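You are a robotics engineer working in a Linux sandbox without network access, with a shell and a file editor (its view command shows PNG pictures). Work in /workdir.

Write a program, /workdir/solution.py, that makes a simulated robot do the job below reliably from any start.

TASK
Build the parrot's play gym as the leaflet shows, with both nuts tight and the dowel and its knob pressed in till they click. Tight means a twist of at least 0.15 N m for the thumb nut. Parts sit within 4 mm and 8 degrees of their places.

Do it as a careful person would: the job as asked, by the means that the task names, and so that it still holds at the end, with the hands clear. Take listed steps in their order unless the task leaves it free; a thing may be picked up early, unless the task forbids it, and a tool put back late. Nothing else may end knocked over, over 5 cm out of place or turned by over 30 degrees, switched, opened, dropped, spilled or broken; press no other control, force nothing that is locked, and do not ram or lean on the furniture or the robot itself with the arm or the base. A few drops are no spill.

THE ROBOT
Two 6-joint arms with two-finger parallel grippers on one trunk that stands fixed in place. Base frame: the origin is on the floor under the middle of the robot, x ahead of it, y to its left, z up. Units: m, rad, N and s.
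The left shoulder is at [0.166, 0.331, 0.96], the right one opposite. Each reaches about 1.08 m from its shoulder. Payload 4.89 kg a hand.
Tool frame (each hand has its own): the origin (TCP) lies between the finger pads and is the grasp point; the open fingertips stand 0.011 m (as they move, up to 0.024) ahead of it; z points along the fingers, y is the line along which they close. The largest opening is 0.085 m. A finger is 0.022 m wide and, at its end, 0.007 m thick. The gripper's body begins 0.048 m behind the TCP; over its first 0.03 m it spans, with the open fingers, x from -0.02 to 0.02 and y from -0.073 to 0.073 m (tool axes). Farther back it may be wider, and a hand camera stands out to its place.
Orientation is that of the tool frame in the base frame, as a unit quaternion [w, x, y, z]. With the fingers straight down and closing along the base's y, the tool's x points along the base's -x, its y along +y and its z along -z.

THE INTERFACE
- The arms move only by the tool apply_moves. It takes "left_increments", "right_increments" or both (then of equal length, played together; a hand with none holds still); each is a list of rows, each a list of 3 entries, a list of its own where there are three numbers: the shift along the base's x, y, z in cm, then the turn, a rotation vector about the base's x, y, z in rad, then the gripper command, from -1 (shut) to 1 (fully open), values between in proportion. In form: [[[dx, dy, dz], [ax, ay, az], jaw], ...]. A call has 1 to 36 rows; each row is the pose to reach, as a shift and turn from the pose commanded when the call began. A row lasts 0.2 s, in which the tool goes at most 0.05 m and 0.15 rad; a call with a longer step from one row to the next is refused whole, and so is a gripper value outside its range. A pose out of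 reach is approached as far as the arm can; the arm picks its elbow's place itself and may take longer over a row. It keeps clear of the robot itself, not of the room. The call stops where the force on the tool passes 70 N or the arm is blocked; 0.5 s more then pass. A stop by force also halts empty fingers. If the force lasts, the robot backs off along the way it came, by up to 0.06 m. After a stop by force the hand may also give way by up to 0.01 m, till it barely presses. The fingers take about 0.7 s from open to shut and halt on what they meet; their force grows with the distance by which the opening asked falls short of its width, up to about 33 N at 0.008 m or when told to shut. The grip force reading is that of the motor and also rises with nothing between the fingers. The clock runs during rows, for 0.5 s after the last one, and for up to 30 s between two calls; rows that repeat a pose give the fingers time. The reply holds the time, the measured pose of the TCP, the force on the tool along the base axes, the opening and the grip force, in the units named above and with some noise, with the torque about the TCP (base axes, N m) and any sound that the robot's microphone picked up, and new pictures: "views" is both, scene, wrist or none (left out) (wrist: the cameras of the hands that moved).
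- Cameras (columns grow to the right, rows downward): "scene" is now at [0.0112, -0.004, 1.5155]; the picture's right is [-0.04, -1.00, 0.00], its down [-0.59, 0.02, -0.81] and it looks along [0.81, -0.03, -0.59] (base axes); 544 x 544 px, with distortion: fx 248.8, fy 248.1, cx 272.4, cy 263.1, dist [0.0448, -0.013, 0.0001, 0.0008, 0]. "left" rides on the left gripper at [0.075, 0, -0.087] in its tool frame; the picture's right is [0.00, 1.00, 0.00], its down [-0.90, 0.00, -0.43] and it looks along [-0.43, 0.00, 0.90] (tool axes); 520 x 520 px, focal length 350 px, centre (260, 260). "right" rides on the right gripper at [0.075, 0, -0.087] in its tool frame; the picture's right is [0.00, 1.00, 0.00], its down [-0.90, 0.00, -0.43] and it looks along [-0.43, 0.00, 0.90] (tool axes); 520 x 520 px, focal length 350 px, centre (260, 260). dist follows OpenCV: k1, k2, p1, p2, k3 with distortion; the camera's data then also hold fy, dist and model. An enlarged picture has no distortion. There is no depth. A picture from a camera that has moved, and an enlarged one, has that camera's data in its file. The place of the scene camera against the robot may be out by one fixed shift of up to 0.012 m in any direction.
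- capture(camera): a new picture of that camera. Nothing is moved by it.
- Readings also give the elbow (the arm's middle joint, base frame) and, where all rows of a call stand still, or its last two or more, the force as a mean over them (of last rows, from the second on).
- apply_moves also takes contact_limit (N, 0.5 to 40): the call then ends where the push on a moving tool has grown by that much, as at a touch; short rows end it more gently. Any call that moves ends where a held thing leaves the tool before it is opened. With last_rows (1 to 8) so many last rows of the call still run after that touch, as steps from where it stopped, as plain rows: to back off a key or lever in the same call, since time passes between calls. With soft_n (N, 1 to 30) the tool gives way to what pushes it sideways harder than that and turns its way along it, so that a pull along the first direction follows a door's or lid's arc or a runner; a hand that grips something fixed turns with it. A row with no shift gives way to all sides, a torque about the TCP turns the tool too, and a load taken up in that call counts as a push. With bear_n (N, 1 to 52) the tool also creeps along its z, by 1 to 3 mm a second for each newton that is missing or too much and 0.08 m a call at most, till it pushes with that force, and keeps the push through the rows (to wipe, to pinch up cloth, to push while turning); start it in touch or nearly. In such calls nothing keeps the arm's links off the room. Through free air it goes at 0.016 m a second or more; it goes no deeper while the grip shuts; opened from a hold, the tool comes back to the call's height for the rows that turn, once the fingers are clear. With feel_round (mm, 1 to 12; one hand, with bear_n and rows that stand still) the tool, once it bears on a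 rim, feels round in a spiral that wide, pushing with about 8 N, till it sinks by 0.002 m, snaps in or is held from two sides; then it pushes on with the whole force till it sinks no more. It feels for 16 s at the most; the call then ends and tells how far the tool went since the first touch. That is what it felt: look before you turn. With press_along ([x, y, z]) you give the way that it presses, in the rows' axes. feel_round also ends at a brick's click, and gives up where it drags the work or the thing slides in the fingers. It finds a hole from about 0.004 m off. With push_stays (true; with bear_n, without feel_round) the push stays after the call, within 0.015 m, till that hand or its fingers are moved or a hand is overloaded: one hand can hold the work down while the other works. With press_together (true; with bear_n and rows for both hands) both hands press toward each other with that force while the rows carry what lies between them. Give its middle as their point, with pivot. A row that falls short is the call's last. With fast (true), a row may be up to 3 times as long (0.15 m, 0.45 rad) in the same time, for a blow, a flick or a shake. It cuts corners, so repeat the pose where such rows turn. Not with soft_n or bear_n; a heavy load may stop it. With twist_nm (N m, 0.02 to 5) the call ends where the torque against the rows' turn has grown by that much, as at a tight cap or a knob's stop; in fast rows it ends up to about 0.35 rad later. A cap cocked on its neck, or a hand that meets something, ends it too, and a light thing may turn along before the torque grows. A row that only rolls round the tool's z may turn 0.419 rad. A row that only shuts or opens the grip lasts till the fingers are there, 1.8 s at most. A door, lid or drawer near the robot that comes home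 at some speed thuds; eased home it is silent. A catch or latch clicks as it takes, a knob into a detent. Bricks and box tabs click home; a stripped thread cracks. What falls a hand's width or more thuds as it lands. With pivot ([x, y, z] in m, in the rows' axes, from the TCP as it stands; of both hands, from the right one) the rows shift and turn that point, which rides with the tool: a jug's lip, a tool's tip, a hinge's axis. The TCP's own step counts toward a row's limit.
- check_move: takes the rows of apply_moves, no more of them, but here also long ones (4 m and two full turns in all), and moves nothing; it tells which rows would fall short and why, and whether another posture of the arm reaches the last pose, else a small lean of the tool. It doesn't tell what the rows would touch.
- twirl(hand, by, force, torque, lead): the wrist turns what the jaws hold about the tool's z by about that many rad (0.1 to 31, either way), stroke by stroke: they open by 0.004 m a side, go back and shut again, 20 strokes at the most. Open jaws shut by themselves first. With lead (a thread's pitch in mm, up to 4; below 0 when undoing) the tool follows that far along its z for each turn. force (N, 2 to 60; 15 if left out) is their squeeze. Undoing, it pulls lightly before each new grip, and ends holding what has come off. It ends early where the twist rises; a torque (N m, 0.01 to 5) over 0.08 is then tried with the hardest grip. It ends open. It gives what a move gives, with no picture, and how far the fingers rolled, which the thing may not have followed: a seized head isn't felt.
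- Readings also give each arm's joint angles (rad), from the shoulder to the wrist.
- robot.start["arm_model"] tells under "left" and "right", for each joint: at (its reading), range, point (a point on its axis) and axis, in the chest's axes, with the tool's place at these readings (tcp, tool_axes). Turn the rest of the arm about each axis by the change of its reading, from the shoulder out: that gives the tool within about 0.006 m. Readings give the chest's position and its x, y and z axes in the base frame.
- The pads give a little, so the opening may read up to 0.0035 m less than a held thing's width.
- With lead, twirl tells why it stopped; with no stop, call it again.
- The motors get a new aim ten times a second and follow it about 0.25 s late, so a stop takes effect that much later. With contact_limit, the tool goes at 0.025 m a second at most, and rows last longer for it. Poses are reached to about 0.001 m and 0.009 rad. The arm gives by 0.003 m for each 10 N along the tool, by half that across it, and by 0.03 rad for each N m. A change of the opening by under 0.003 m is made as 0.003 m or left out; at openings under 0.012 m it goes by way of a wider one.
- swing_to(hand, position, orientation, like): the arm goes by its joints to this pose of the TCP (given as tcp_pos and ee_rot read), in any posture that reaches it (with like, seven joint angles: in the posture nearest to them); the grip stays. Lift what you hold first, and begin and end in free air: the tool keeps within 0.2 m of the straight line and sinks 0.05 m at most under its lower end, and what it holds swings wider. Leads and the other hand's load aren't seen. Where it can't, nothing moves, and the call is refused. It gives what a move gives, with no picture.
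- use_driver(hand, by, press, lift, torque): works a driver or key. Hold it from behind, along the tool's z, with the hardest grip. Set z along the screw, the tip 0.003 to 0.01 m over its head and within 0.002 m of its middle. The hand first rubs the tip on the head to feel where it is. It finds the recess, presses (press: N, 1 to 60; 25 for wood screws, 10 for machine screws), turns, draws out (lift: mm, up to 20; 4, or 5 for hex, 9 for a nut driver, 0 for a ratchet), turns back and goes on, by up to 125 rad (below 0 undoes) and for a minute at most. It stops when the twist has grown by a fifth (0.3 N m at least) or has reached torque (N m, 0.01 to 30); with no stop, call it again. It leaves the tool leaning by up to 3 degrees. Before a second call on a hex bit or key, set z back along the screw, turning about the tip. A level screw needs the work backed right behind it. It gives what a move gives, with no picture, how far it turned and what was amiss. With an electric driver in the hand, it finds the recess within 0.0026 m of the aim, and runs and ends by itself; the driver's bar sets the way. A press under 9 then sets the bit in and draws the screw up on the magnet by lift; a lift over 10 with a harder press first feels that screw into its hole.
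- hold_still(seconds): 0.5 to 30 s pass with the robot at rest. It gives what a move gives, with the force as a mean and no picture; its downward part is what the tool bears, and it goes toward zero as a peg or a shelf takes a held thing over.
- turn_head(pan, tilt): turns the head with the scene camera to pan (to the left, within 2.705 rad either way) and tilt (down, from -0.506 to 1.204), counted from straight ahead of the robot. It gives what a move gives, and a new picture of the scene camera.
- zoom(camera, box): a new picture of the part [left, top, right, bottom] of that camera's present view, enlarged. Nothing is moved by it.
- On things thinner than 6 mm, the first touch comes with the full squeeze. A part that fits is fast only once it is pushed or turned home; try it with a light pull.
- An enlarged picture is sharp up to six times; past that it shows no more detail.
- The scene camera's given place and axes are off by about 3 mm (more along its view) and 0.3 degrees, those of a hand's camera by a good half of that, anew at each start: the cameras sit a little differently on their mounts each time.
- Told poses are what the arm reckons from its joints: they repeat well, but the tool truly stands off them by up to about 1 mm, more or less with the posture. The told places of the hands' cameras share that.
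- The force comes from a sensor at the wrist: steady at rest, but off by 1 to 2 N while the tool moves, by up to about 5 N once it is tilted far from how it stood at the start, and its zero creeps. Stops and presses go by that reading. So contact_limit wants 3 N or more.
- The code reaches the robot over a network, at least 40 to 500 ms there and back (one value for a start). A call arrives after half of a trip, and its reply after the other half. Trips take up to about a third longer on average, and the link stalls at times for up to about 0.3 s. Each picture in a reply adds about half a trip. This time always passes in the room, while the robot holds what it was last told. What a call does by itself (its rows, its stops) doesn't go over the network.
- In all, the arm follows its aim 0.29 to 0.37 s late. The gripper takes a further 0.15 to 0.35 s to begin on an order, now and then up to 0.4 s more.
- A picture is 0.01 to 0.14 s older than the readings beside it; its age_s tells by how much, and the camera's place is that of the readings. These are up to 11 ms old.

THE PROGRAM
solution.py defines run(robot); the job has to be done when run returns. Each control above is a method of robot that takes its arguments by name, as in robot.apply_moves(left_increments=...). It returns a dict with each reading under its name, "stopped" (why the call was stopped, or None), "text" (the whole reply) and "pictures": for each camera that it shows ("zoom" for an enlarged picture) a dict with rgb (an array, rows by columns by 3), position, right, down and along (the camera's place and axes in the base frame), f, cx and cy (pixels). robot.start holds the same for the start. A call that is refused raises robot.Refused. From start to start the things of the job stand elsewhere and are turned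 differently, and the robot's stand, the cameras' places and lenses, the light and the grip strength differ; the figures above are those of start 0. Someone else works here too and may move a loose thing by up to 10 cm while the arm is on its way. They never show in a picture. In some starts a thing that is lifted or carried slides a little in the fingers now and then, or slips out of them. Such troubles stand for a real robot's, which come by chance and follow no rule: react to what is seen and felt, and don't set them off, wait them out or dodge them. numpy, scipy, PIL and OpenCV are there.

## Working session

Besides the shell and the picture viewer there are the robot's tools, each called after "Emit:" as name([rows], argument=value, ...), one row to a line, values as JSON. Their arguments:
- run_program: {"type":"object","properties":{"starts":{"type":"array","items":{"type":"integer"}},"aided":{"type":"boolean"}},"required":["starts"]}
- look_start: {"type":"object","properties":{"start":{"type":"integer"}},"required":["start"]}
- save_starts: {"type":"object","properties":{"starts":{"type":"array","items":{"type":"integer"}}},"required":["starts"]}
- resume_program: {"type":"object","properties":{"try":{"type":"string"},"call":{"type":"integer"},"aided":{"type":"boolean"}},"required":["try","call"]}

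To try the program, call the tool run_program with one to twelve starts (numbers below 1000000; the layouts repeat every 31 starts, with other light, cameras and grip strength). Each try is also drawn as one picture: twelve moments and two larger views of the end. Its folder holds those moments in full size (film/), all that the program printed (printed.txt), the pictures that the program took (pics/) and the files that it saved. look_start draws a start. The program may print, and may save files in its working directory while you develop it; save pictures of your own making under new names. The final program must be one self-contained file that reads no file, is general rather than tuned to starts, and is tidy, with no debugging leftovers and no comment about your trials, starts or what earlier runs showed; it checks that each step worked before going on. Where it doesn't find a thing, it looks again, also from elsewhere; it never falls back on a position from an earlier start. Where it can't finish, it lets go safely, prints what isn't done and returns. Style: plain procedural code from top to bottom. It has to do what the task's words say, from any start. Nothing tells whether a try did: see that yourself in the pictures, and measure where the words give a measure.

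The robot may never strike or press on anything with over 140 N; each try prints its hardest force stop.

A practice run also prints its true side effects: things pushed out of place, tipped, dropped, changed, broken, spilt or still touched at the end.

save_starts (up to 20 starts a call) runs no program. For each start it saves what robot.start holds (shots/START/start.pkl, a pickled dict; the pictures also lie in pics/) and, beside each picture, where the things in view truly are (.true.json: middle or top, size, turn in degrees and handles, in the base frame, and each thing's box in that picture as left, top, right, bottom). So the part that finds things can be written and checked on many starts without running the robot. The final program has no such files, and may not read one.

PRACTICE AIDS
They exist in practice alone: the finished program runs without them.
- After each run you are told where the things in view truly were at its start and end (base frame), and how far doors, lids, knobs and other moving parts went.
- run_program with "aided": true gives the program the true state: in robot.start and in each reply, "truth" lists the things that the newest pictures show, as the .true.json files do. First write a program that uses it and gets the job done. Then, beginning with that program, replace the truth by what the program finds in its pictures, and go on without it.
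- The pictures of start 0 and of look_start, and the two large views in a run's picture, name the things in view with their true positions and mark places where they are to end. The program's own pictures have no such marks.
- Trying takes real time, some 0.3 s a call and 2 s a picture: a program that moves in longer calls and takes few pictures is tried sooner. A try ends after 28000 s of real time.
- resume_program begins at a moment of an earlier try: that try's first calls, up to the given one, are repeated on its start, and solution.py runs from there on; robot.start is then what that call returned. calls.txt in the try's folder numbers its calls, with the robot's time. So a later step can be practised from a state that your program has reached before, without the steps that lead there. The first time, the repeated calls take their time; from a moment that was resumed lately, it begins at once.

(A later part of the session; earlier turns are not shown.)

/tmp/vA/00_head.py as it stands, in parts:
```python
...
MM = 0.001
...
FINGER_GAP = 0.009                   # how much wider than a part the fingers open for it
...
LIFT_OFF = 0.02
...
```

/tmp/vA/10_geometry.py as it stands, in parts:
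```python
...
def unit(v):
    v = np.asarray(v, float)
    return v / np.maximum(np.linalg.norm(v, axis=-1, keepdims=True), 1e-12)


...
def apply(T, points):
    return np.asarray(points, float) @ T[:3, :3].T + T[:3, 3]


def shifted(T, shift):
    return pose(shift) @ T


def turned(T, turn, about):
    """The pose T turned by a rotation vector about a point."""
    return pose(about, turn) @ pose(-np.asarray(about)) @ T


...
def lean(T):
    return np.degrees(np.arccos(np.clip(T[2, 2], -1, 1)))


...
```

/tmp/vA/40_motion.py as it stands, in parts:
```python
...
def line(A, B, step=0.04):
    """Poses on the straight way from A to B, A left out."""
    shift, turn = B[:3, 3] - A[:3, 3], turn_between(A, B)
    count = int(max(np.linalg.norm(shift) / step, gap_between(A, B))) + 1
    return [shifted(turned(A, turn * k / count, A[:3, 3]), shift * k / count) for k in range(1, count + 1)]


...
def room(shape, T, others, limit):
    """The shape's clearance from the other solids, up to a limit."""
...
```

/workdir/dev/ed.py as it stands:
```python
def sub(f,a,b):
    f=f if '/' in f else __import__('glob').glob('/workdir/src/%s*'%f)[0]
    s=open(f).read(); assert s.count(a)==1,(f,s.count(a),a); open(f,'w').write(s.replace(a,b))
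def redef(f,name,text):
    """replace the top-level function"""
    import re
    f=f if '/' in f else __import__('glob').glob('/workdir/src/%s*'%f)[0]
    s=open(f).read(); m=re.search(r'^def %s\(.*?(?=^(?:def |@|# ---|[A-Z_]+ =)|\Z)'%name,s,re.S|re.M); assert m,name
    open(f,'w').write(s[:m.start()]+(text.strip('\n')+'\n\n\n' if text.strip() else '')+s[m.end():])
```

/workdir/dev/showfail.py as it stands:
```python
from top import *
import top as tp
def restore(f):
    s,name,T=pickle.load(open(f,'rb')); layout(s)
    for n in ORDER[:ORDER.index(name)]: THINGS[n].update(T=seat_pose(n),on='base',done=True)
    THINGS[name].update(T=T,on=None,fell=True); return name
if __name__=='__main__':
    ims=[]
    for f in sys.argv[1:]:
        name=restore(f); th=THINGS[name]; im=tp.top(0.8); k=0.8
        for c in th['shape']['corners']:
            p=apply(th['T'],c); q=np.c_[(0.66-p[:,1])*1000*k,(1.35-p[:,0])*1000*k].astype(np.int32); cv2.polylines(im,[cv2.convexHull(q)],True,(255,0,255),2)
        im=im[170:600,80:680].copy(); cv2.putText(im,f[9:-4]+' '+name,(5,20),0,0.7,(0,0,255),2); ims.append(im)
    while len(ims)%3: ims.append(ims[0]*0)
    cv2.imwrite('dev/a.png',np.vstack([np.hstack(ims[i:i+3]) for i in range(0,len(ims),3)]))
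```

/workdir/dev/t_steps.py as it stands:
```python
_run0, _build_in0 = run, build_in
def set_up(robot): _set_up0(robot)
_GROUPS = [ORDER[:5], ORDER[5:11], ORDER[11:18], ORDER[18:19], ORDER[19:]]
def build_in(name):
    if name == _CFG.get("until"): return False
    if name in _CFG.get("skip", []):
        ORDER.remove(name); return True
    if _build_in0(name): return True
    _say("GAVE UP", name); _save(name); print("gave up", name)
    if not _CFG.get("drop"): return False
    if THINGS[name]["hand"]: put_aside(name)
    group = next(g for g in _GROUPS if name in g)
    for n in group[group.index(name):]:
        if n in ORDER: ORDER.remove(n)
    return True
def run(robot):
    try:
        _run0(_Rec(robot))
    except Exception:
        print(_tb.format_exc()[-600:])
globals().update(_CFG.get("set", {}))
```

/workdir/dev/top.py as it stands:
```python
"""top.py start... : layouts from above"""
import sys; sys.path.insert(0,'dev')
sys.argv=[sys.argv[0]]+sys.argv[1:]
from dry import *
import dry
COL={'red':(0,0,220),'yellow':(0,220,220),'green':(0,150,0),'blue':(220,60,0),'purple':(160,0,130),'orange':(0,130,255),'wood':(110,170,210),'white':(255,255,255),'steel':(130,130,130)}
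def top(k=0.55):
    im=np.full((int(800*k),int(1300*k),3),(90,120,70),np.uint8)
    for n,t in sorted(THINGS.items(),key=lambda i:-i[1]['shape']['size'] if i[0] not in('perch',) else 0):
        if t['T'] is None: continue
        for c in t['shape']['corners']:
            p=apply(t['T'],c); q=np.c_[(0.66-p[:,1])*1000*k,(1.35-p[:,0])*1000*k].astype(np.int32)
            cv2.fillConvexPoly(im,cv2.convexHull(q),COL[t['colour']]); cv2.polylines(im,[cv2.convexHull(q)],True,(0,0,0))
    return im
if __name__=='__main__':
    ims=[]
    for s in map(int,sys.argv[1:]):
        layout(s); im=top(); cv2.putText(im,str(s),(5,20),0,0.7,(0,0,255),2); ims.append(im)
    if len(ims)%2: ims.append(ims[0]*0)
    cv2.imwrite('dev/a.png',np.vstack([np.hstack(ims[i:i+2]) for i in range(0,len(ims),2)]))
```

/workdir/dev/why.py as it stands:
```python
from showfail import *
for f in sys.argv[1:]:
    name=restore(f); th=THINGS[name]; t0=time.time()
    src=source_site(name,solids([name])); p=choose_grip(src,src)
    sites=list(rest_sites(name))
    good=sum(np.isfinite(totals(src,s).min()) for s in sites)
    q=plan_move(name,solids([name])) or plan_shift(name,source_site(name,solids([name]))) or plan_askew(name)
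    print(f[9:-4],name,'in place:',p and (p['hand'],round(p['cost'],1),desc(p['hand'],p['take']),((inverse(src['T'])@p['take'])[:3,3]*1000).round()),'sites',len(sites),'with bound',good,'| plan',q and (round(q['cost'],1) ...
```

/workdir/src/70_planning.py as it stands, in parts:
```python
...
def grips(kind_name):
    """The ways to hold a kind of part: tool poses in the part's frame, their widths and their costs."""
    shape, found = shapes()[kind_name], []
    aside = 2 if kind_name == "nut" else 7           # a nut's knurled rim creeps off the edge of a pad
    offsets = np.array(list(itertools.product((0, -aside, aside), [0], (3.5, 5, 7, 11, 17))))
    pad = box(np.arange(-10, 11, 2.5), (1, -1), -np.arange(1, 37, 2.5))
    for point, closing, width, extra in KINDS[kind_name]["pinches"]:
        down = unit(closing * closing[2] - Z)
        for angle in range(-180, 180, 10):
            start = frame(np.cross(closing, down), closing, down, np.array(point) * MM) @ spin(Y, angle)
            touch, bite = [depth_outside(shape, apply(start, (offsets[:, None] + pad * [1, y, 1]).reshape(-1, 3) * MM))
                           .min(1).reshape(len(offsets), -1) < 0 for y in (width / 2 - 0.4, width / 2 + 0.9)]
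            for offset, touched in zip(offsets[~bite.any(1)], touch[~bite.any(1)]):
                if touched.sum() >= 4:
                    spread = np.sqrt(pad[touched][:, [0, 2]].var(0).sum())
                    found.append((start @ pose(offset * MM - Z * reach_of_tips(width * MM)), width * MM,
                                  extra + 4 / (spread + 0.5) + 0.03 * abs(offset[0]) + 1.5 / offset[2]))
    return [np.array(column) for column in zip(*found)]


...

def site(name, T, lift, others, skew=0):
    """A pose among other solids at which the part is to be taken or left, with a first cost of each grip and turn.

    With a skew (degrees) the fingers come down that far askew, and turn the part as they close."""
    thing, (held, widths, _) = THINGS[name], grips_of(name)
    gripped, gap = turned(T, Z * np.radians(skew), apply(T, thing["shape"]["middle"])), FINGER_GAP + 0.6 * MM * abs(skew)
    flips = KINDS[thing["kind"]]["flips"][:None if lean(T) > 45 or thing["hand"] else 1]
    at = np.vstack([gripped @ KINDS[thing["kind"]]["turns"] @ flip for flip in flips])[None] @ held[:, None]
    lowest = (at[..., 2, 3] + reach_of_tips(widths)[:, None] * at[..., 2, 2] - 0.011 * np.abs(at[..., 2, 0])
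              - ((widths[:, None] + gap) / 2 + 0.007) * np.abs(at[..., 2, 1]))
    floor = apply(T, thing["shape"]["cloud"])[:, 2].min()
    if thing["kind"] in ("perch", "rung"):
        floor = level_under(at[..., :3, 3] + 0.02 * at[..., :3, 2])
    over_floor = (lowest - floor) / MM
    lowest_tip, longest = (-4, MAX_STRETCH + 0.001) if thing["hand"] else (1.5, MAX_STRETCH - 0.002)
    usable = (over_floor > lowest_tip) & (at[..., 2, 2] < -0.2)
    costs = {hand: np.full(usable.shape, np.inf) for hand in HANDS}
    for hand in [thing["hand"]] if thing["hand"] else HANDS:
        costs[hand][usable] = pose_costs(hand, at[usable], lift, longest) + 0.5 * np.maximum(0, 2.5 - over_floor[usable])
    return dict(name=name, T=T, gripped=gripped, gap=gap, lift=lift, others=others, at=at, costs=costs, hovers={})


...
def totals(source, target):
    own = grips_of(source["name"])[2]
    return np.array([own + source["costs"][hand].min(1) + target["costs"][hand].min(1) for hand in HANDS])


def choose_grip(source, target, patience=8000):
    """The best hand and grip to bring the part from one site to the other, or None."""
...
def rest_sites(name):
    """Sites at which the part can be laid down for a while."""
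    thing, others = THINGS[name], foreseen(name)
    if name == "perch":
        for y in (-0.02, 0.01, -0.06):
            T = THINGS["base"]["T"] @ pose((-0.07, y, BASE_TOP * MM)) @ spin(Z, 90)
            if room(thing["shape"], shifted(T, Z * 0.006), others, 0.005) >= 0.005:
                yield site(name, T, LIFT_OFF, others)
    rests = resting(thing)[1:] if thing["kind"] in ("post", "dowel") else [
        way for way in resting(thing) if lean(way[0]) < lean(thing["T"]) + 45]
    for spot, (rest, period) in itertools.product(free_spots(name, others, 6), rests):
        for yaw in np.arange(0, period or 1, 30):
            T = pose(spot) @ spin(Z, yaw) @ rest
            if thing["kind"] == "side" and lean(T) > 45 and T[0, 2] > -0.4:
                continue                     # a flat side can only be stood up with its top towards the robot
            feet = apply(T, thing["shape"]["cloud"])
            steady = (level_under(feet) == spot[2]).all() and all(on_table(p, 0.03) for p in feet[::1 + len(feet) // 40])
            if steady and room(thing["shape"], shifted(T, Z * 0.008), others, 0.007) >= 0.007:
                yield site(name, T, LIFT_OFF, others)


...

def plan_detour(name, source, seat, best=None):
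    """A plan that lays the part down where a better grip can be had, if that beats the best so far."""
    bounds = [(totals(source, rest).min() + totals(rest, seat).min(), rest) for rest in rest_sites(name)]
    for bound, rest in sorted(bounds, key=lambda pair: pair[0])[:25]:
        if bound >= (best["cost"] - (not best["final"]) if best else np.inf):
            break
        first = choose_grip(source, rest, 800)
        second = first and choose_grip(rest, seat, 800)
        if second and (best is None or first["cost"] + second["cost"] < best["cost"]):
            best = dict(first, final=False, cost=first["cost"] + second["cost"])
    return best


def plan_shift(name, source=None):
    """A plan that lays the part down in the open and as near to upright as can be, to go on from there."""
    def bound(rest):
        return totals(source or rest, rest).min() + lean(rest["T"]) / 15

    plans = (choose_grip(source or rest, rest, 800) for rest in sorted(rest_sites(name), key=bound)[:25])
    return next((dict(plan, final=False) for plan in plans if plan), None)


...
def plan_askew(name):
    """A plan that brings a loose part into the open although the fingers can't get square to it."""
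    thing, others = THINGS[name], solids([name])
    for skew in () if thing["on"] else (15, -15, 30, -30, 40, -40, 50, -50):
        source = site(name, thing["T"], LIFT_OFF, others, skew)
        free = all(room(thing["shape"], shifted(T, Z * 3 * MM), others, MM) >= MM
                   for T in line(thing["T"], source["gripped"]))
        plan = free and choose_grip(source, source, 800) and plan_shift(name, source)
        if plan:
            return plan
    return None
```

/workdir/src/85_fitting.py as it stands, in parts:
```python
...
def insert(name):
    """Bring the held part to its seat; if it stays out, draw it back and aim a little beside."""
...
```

```bash
cd /workdir && python - <<'E'
import sys; sys.path.insert(0,'dev')
from ed import *
sub('70','''def site(name, T, lift, others, skew=0):''','''def site(name, T, lift, others, skew=0, gap=FINGER_GAP):''')
sub('70','''    gripped, gap = turned(T, Z * np.radians(skew), apply(T, thing["shape"]["middle"])), FINGER_GAP + 0.6 * MM * abs(skew)
''','''    gripped, gap = turned(T, Z * np.radians(skew), apply(T, thing["shape"]["middle"])), gap + 0.6 * MM * abs(skew)
''')
sub('70','''    """A plan that brings a loose part into the open although the fingers can't get square to it."""''','''    """A plan that brings a loose part into the open although the fingers have little room or can't get square to it."""''')
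sub('70','''(15, -15, 30, -30, 40, -40, 50, -50):
        source = site(name, thing["T"], LIFT_OFF, others, skew)
''','''(0, 15, -15, 30, -30, 40, -40, 50, -50):
        source = site(name, thing["T"], LIFT_OFF, others, skew, FINGER_GAP if skew else 0.004)
''')
sub('70','''        free = all(room(thing["shape"], shifted(T, Z * 3 * MM), others, MM) >= MM
                   for T in line(thing["T"], source["gripped"]))
''','''        free = not skew or all(room(thing["shape"], shifted(T, Z * 3 * MM), others, MM) >= MM
                               for T in line(thing["T"], source["gripped"]))
''')
E
echo "print(g['plan_askew'].__name__); p=plan_askew(name); print(p and (p['cost'],g['_desc'](p['hand'],p['take'])))" >> /tmp/b.py; export OMP_NUM_THREADS=1; python /tmp/b.py 2>&1 | tail -n 2 | cut -c1-250; rm dev/fail_*; (timeout 500 python dev/drop.py 13 110 side post rung dowel > /tmp/d11.txt 2>&1 & timeout 500 python dev/drop.py 14 110 side perch nut block cup knob wheel > /tmp/d12.txt 2>&1; wait); cat /tmp/d11.txt /tmp/d12.txt | wc -l;  grep -E "FAIL|LOOP|Error" /tmp/d11.txt /tmp/d12.txt; grep side /tmp/d1[12].txt | cut -c1-200
```

```text
[92 277s] plan ASKEW left post None
None
142
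/tmp/d11.txt:7 18 dowel [882. -28. 774.] l93 tilt 0.0 | FAIL 22s
/tmp/d11.txt:12 17 right ladder side [887. -49. 771.] l90 tilt 0.0 | FAIL 3s
/tmp/d11.txt:19 9 dowel [955. 160. 774.] l93 tilt 0.0 | FAIL 12s
/tmp/d11.txt:22 17 red rung [748.  13. 750.] l0 tilt 0.0 | FAIL 28s
/tmp/d11.txt:24 3 right ladder side [884. 360. 767.] l90 tilt 0.0 | FAIL 4s
/tmp/d11.txt:28 3 left ladder side [852. 239. 771.] l90 tilt 0.0 | FAIL 2s
/tmp/d11.txt:31 0 dowel [866. 146. 774.] l93 tilt 0.0 | FAIL 27s
/tmp/d11.txt:35 14 dowel [875.  62. 774.] l93 tilt 0.0 | FAIL 25s
/tmp/d11.txt:38 11 green rung [824. 235. 773.] l3 tilt -3.0 | FAIL 14s
/tmp/d11.txt:46 14 green rung [921. 262. 762.] l12 tilt -12.0 | FAIL 29s
/tmp/d11.txt:50 16 green rung [844. 150. 774.] l0 tilt 0.0 | FAIL 16s
/tmp/d11.txt:51 5 dowel [814. -13. 774.] l93 tilt 0.0 | FAIL 37s
/tmp/d11.txt:52 17 left ladder side [842. 101. 771.] l90 tilt 0.0 | FAIL 4s
/tmp/d11.txt:60 16 right ladder side [851. 194. 771.] l90 tilt 0.0 | FAIL 4s
/tmp/d12.txt:0 3 right ladder side [784. 212. 771.] l90 tilt 0.0 | FAIL 5s
/tmp/d12.txt:28 12 right ladder side [873. 187. 771.] l90 tilt 0.0 | FAIL 3s
/tmp/d12.txt:51 16 left nut [961. -31. 748.] l0 tilt 0 | FAIL 29s
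/tmp/d12.txt:56 16 right ladder side [827.  55. 771.] l90 tilt 0.0 | FAIL 2s
/tmp/d12.txt:58 6 right nut [ 966. -115.  748.] l180 tilt 0 | FAIL 12s
/tmp/d12.txt:63 0 left ladder side [878. 219. 771.] l90 tilt 0.0 | FAIL 3s
/tmp/d11.txt:0 17 right ladder side [838. 182. 767.] l90 tilt 0.0 | l c11.2 t50>t50 l90 ; r c7.5 t50>t40 l0 ; r c0.8 t10>t10 9s
/tmp/d11.txt:4 1 left ladder side [798. 207. 771.] l90 tilt 0.0 | r c8.8 t20>t70 l0 ; l c0.8 t10>t10 3s
/tmp/d11.txt:8 5 left ladder side [728.  43. 771.] l90 tilt 0.0 | l c7.5 t60>t30 l0 ; l c1.0 t10>t10 1s
/tmp/d11.txt:12 17 right ladder side [887. -49. 771.] l90 tilt 0.0 | FAIL 3s
/tmp/d11.txt:16 17 left ladder side [877. 273. 767.] l90 tilt 0.0 | l c8.2 t50>t40 l0 ; l c0.8 t10>t10 1s
/tmp/d11.txt:20 4 left ladder side [813. 226. 771.] l90 tilt 0.0 | r c8.4 t60>t30 l0 ; l c1.1 t10>t10 4s
/tmp/d11.txt:24 3 right ladder side [884. 360. 767.] l90 tilt 0.0 | FAIL 4s
/tmp/d11.txt:28 3 left ladder side [852. 239. 771.] l90 tilt 0.0 | FAIL 2s
/tmp/d11.txt:32 12 right ladder side [863. 431. 767.] l90 tilt 0.0 | l c7.9 t50>t40 l0 ; l c0.8 t10>t10 1s
/tmp/d11.txt:36 12 right ladder side [855. 372. 767.] l90 tilt 0.0 | l c8.5 t20>t20 l90 ; l c8.0 t60>t30 l0 ; l c1.0 t10>t10 6s
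/tmp/d11.txt:40 13 right ladder side [836. 111. 771.] l90 tilt 0.0 | r c8.9 t30>t60 l0 ; l c0.8 t10>t10 3s
/tmp/d11.txt:44 0 right ladder side [885. 107. 771.] l90 tilt 0.0 | l c8.9 t40>t50 l0 ; l c0.8 t10>t10 3s
/tmp/d11.txt:48 10 right ladder side [871. 268. 770.] l91 tilt 2.0 | l c6.4 t2 >t0  l90 ; l c8.9 t30>t60 l0 ; l c0.9 t10>t10 8s
/tmp/d11.txt:52 17 left ladder side [842. 101. 771.] l90 tilt 0.0 | FAIL 4s
/tmp/d11.txt:56 10 right ladder side [937. 366. 767.] l90 tilt 0.0 | l c7.0 t10>t10 l90 ; l c8.9 t30>t60 l0 ; l c0.9 t10>t10 6s
/tmp/d11.txt:60 16 right ladder side [851. 194. 771.] l90 tilt 0.0 | FAIL 4s
/tmp/d11.txt:64 9 right ladder side [924. 339. 767.] l90 tilt 0.0 | l c7.7 t50>t40 l0 ; l c0.8 t10>t10 1s
/tmp/d11.txt:68 17 right ladder side [805. -37. 771.] l90 tilt 0.0 | l c7.6 t50>t40 l0 ; l c0.9 t10>t10 1s
/tmp/d11.txt:72 10 left ladder side [825. 243. 770.] l87 tilt -4.0 | l c7.8 t27>t60 l0 ; l c0.9 t10>t10 7s
/tmp/d12.txt:0 3 right ladder side [784. 212. 771.] l90 tilt 0.0 | FAIL 5s
/tmp/d12.txt:7 16 right ladder side [836. 316. 767.] l90 tilt 0.0 | l c5.3 t0 >t0  l90 ; r c8.8 t60>t30 l0 ; l c0.8 t10>t10 5s
/tmp/d12.txt:14 10 left ladder side [848. 186. 771.] l90 tilt 0.0 | l c8.1 t40>t50 l0 ; l c0.9 t10>t10 1s
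/tmp/d12.txt:21 9 left ladder side [878. 265. 771.] l90 tilt 0.0 | r c8.9 t60>t30 l0 ; l c0.9 t10>t10 3s
/tmp/d12.txt:28 12 right ladder side [873. 187. 771.] l90 tilt 0.0 | FAIL 3s
/tmp/d12.txt:35 17 left ladder side [881.  60. 771.] l90 tilt 0.0 | l c5.9 t10>t10 l90 ; r c7.6 t40>t50 l0 ; l c0.8 t10>t10 5s
/tmp/d12.txt:42 6 right ladder side [844. 250. 770.] l91 tilt 1.0 | l c8.5 t31>t60 l0 ; l c0.9 t10>t10 2s
/tmp/d12.txt:49 1 left ladder side [801. 184. 771.] l90 tilt 0.0 | l c7.7 t40>t50 l0 ; l c0.9 t10>t10 1s
/tmp/d12.txt:56 16 right ladder side [827.  55. 771.] l90 tilt 0.0 | FAIL 2s
/tmp/d12.txt:63 0 left ladder side [878. 219. 771.] l90 tilt 0.0 | FAIL 3s
```

```bash
cd /workdir && export OMP_NUM_THREADS=1 && python dev/showfail.py dev/fail_*.pkl && python -c "
import cv2,numpy as np; im=cv2.imread('dev/a.png'); t=[im[i:i+430,j:j+600] for i in range(0,im.shape[0],430) for j in (0,600,1200)]
t=t[:20]; im=np.vstack([np.hstack(t[i:i+4]) for i in range(0,20,4)]); cv2.imwrite('dev/a.png',cv2.resize(im,None,fx=0.62,fy=0.62,interpolation=cv2.INTER_AREA))" && (python dev/why.py dev/fail_13_{12,24,28,52,60}.pkl > /tmp/w1 2>&1 & python dev/why.py dev/fail_14_{0,28,56,63}.pkl > /tmp/w2 2>&1; wait); cat /tmp/w1 /tmp/w2
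```

```text
13_12 right ladder side in place: None sites 72 with bound 0 | plan None 8s
13_24 right ladder side in place: ('left', np.float64(9.3), 't50 a-38 undr s0.655', array([48., 21., 96.])) sites 41 with bound 1 | plan None 5s
13_28 left ladder side in place: None sites 41 with bound 0 | plan None 3s
13_52 left ladder side in place: ('right', np.float64(5.4), 't30 a75 undr s0.751', array([ 48.,  24., 103.])) sites 80 with bound 58 | plan None 5s
13_60 right ladder side in place: ('left', np.float64(8.8), 't30 a-121 undr s0.695', array([ 48., -23., 104.])) sites 37 with bound 32 | plan None 4s
14_0 right ladder side in place: ('left', np.float64(8.2), 't40 a4 undr s0.583', array([ 48., -23.,  99.])) sites 41 with bound 0 | plan None 6s
14_28 right ladder side in place: None sites 36 with bound 0 | plan None 4s
14_56 right ladder side in place: None sites 37 with bound 0 | plan None 3s
14_63 left ladder side in place: None sites 86 with bound 0 | plan None 3s
```

View /workdir/dev/a.png

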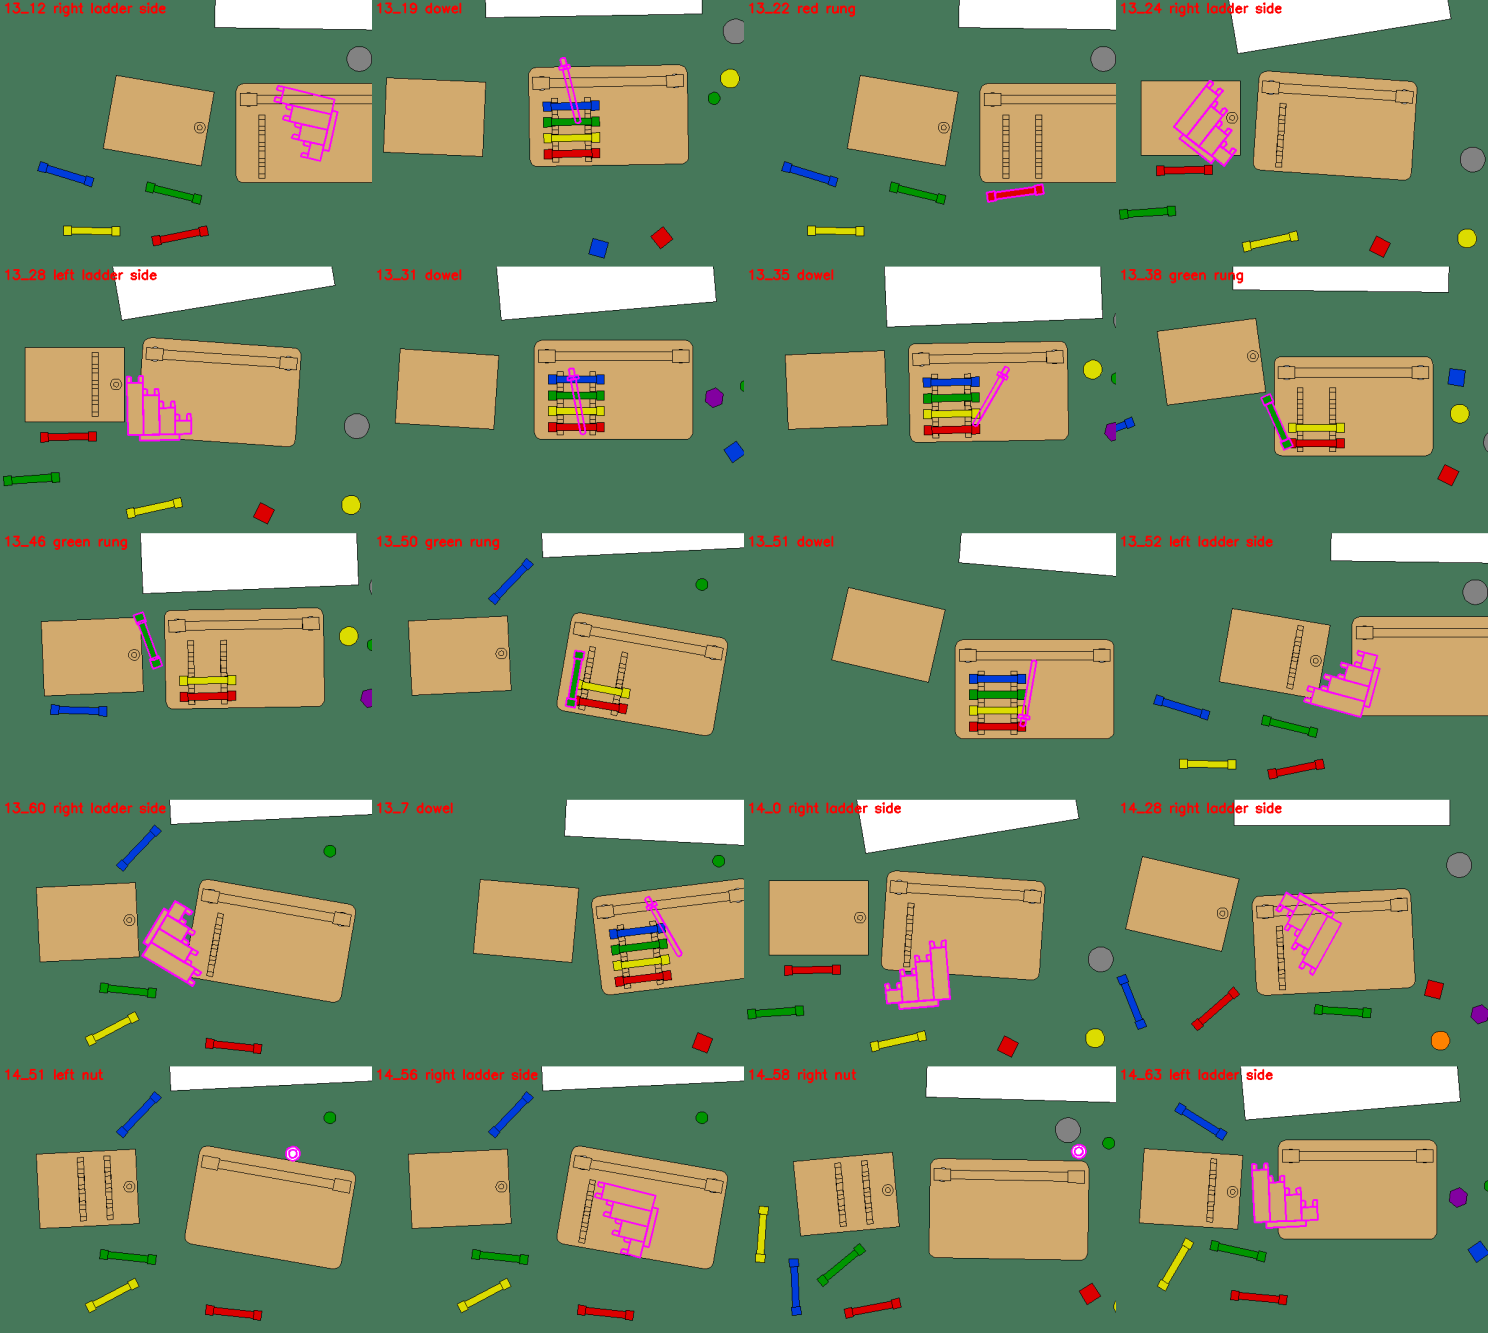

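```bash
cd /workdir && grep -n -A4 "^def unit" src/10*.py && python - <<'E'
import sys; sys.path.insert(0,'dev')
from ed import *
sub('70','''        down = unit(closing * closing[2] - Z)
''','''        down = unit(closing * closing[2] - Z) if abs(closing[2]) < 1 else X
''')
redef('70','plan_detour','''def best_first(places, bound):
    """The most promising of the sites in turn, going by a bound on their cost that rises as grips are ruled out."""
    places = list(places)
    for _ in range(min(30, len(places))):
        place = places.pop(np.argmin([bound(place) for place in places]))
        if bound(place) == np.inf:
            return
        yield place


def plan_detour(name, source, seat, best=None):
    """A plan that lays the part down where a better grip can be had, if that beats the best so far."""
    def bound(rest):
        return totals(source, rest).min() + totals(rest, seat).min()

    for rest in best_first(rest_sites(name), bound):
        if best and bound(rest) >= best["cost"] - (not best["final"]):
            break
        first = choose_grip(source, rest, 800)
        second = first and choose_grip(rest, seat, 800)
        if second and (best is None or first["cost"] + second["cost"] < best["cost"]):
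            best = dict(first, final=False, cost=first["cost"] + second["cost"])
    return best
''')
sub('70','''for rest in sorted(rest_sites(name), key=bound)[:25])''','''for rest in best_first(rest_sites(name), bound))''')
E
export OMP_NUM_THREADS=1; (python dev/why.py dev/fail_13_{12,24,28,52,60,22,38}.pkl > /tmp/w1 2>&1 & python dev/why.py dev/fail_14_{0,28,56,63,51,58}.pkl > /tmp/w2 2>&1; wait); cat /tmp/w1 /tmp/w2
```

```text
7:def unit(v):
8-    v = np.asarray(v, float)
9-    return v / np.maximum(np.linalg.norm(v, axis=-1, keepdims=True), 1e-12)
10-
11-
13_12 right ladder side in place: ('right', np.float64(7.2), 't0 a32 undr s0.735', array([-56., -22.,  20.])) sites 72 with bound 9 | plan (np.float64(6.6), '(701.5 -45.9 746.0 y30.0 l90.0)') 8s
13_24 right ladder side in place: ('left', np.float64(7.3), 't0 a7 undr s0.660', array([-56.,  22.,  20.])) sites 41 with bound 3 | plan (np.float64(6.9), '(753.0 0.0 746.0 y-90.0 l90.0)') 6s
13_28 left ladder side in place: ('left', np.float64(7.5), 't0 a46 undr s0.689', array([-56.,  22.,  20.])) sites 41 with bound 3 | plan (np.float64(13.3), '(701.5 145.9 746.0 y-30.0 l90.0)') 3s
13_52 left ladder side in place: ('right', np.float64(5.4), 't30 a75 undr s0.751', array([ 48.,  24., 103.])) sites 80 with bound 59 | plan None 7s
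13_60 right ladder side in place: ('left', np.float64(8.8), 't30 a-121 undr s0.695', array([ 48., -23., 104.])) sites 37 with bound 32 | plan (np.float64(8.9), '(845.9 -26.5 771.0 y60.0 l90.0)') 6s
13_22 red rung in place: None sites 32 with bound 0 | plan None 32s
13_38 green rung in place: None sites 21 with bound 0 | plan None 17s
14_0 right ladder side in place: ('left', np.float64(6.3), 't0 a-41 undr s0.596', array([-56., -21.,  20.])) sites 41 with bound 10 | plan None 6s
14_28 right ladder side in place: None sites 36 with bound 0 | plan None 8s
14_56 right ladder side in place: ('left', np.float64(7.1), 't0 a31 undr s0.695', array([-56., -22.,  20.])) sites 37 with bound 29 | plan (np.float64(7.3), '(845.9 -26.5 771.0 y60.0 l90.0)') 6s
14_63 left ladder side in place: ('left', np.float64(7.4), 't0 a47 undr s0.722', array([-56.,  22.,  20.])) sites 86 with bound 10 | plan (np.float64(6.8), '(726.5 -29.1 746.0 y-30.0 l90.0)') 4s
14_51 left nut in place: None sites 6 with bound 0 | plan None 31s
14_58 right nut in place: None sites 84 with bound 0 | plan None 19s
```

```bash
cd /workdir && python - <<'E'
import sys; sys.path.insert(0,'dev')
from ed import *
sub('70','''            if thing["kind"] == "side" and lean(T) > 45 and T[0, 2] > -0.4:
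                continue                     # a flat side can only be stood up with its top towards the robot
''','')
sub('70','''    """A plan that lays the part down in the open and as near to upright as can be, to go on from there."""
    def bound(rest):
        return totals(source or rest, rest).min() + lean(rest["T"]) / 15
''','''    """A plan that lays the part down in the open, upright or else with its top to the robot, to go on from there."""
    def bound(rest):
        return totals(source or rest, rest).min() + lean(rest["T"]) / 12 + 3 * rest["T"][0, 2]
''')
E
export OMP_NUM_THREADS=1; (python dev/why.py dev/fail_13_{12,52,60}.pkl > /tmp/w1 2>&1 & python dev/why.py dev/fail_14_{0,56}.pkl > /tmp/w2 2>&1; wait); cat /tmp/w1 /tmp/w2;  (python dev/dry.py 2 3 6 > /tmp/w1 2>&1 & python dev/dry.py 11 12 14 > /tmp/w2 2>&1; wait); cat /tmp/w1 /tmp/w2;  python dev/build.py dev/rec.py dev/trace.py dev/t_steps.py && rm -rf dev/src_026 && cp -r src dev/src_026
```

```text
13_12 right ladder side in place: ('right', np.float64(7.2), 't0 a32 undr s0.735', array([-56., -22.,  20.])) sites 92 with bound 19 | plan (np.float64(6.8), '(728.0 0.0 746.0 y90.0 l90.0)') 8s
13_52 left ladder side in place: ('right', np.float64(5.4), 't30 a75 undr s0.751', array([ 48.,  24., 103.])) sites 100 with bound 69 | plan None 8s
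13_60 right ladder side in place: ('left', np.float64(8.8), 't30 a-121 undr s0.695', array([ 48., -23., 104.])) sites 37 with bound 32 | plan (np.float64(8.9), '(845.9 -26.5 771.0 y60.0 l90.0)') 6s
14_0 right ladder side in place: ('left', np.float64(6.3), 't0 a-41 undr s0.596', array([-56., -21.,  20.])) sites 44 with bound 12 | plan (np.float64(8.0), '(700.0 -53.0 746.0 y0.0 l90.0)') 7s
14_56 right ladder side in place: ('left', np.float64(7.1), 't0 a31 undr s0.695', array([-56., -22.,  20.])) sites 37 with bound 29 | plan (np.float64(7.3), '(845.9 -26.5 771.0 y60.0 l90.0)') 6s
2 (878.0 -36.0 740.0 y-7.0 l0.0) 72s ['35s']
3 (874.0 48.0 740.0 y-4.0 l0.0) 80s ['remote 0.968 [-0.01 -0.07  0.  ]', '40s', 'stage perch 4.2', 'stage left nut 5.0', 'stage blue rung 3.2']
6 (849.0 26.0 740.0 y-1.0 l0.0) 93s ['45s']
11 (856.0 81.0 740.0 y0.0 l0.0) 73s ['35s']
12 (851.0 121.0 740.0 y3.0 l0.0) 63s ['32s', 'blue block 7.5']
14 (885.0 67.0 740.0 y1.0 l0.0) 35s ['15s', 'stage left nut 4.7']
2514 lines
```

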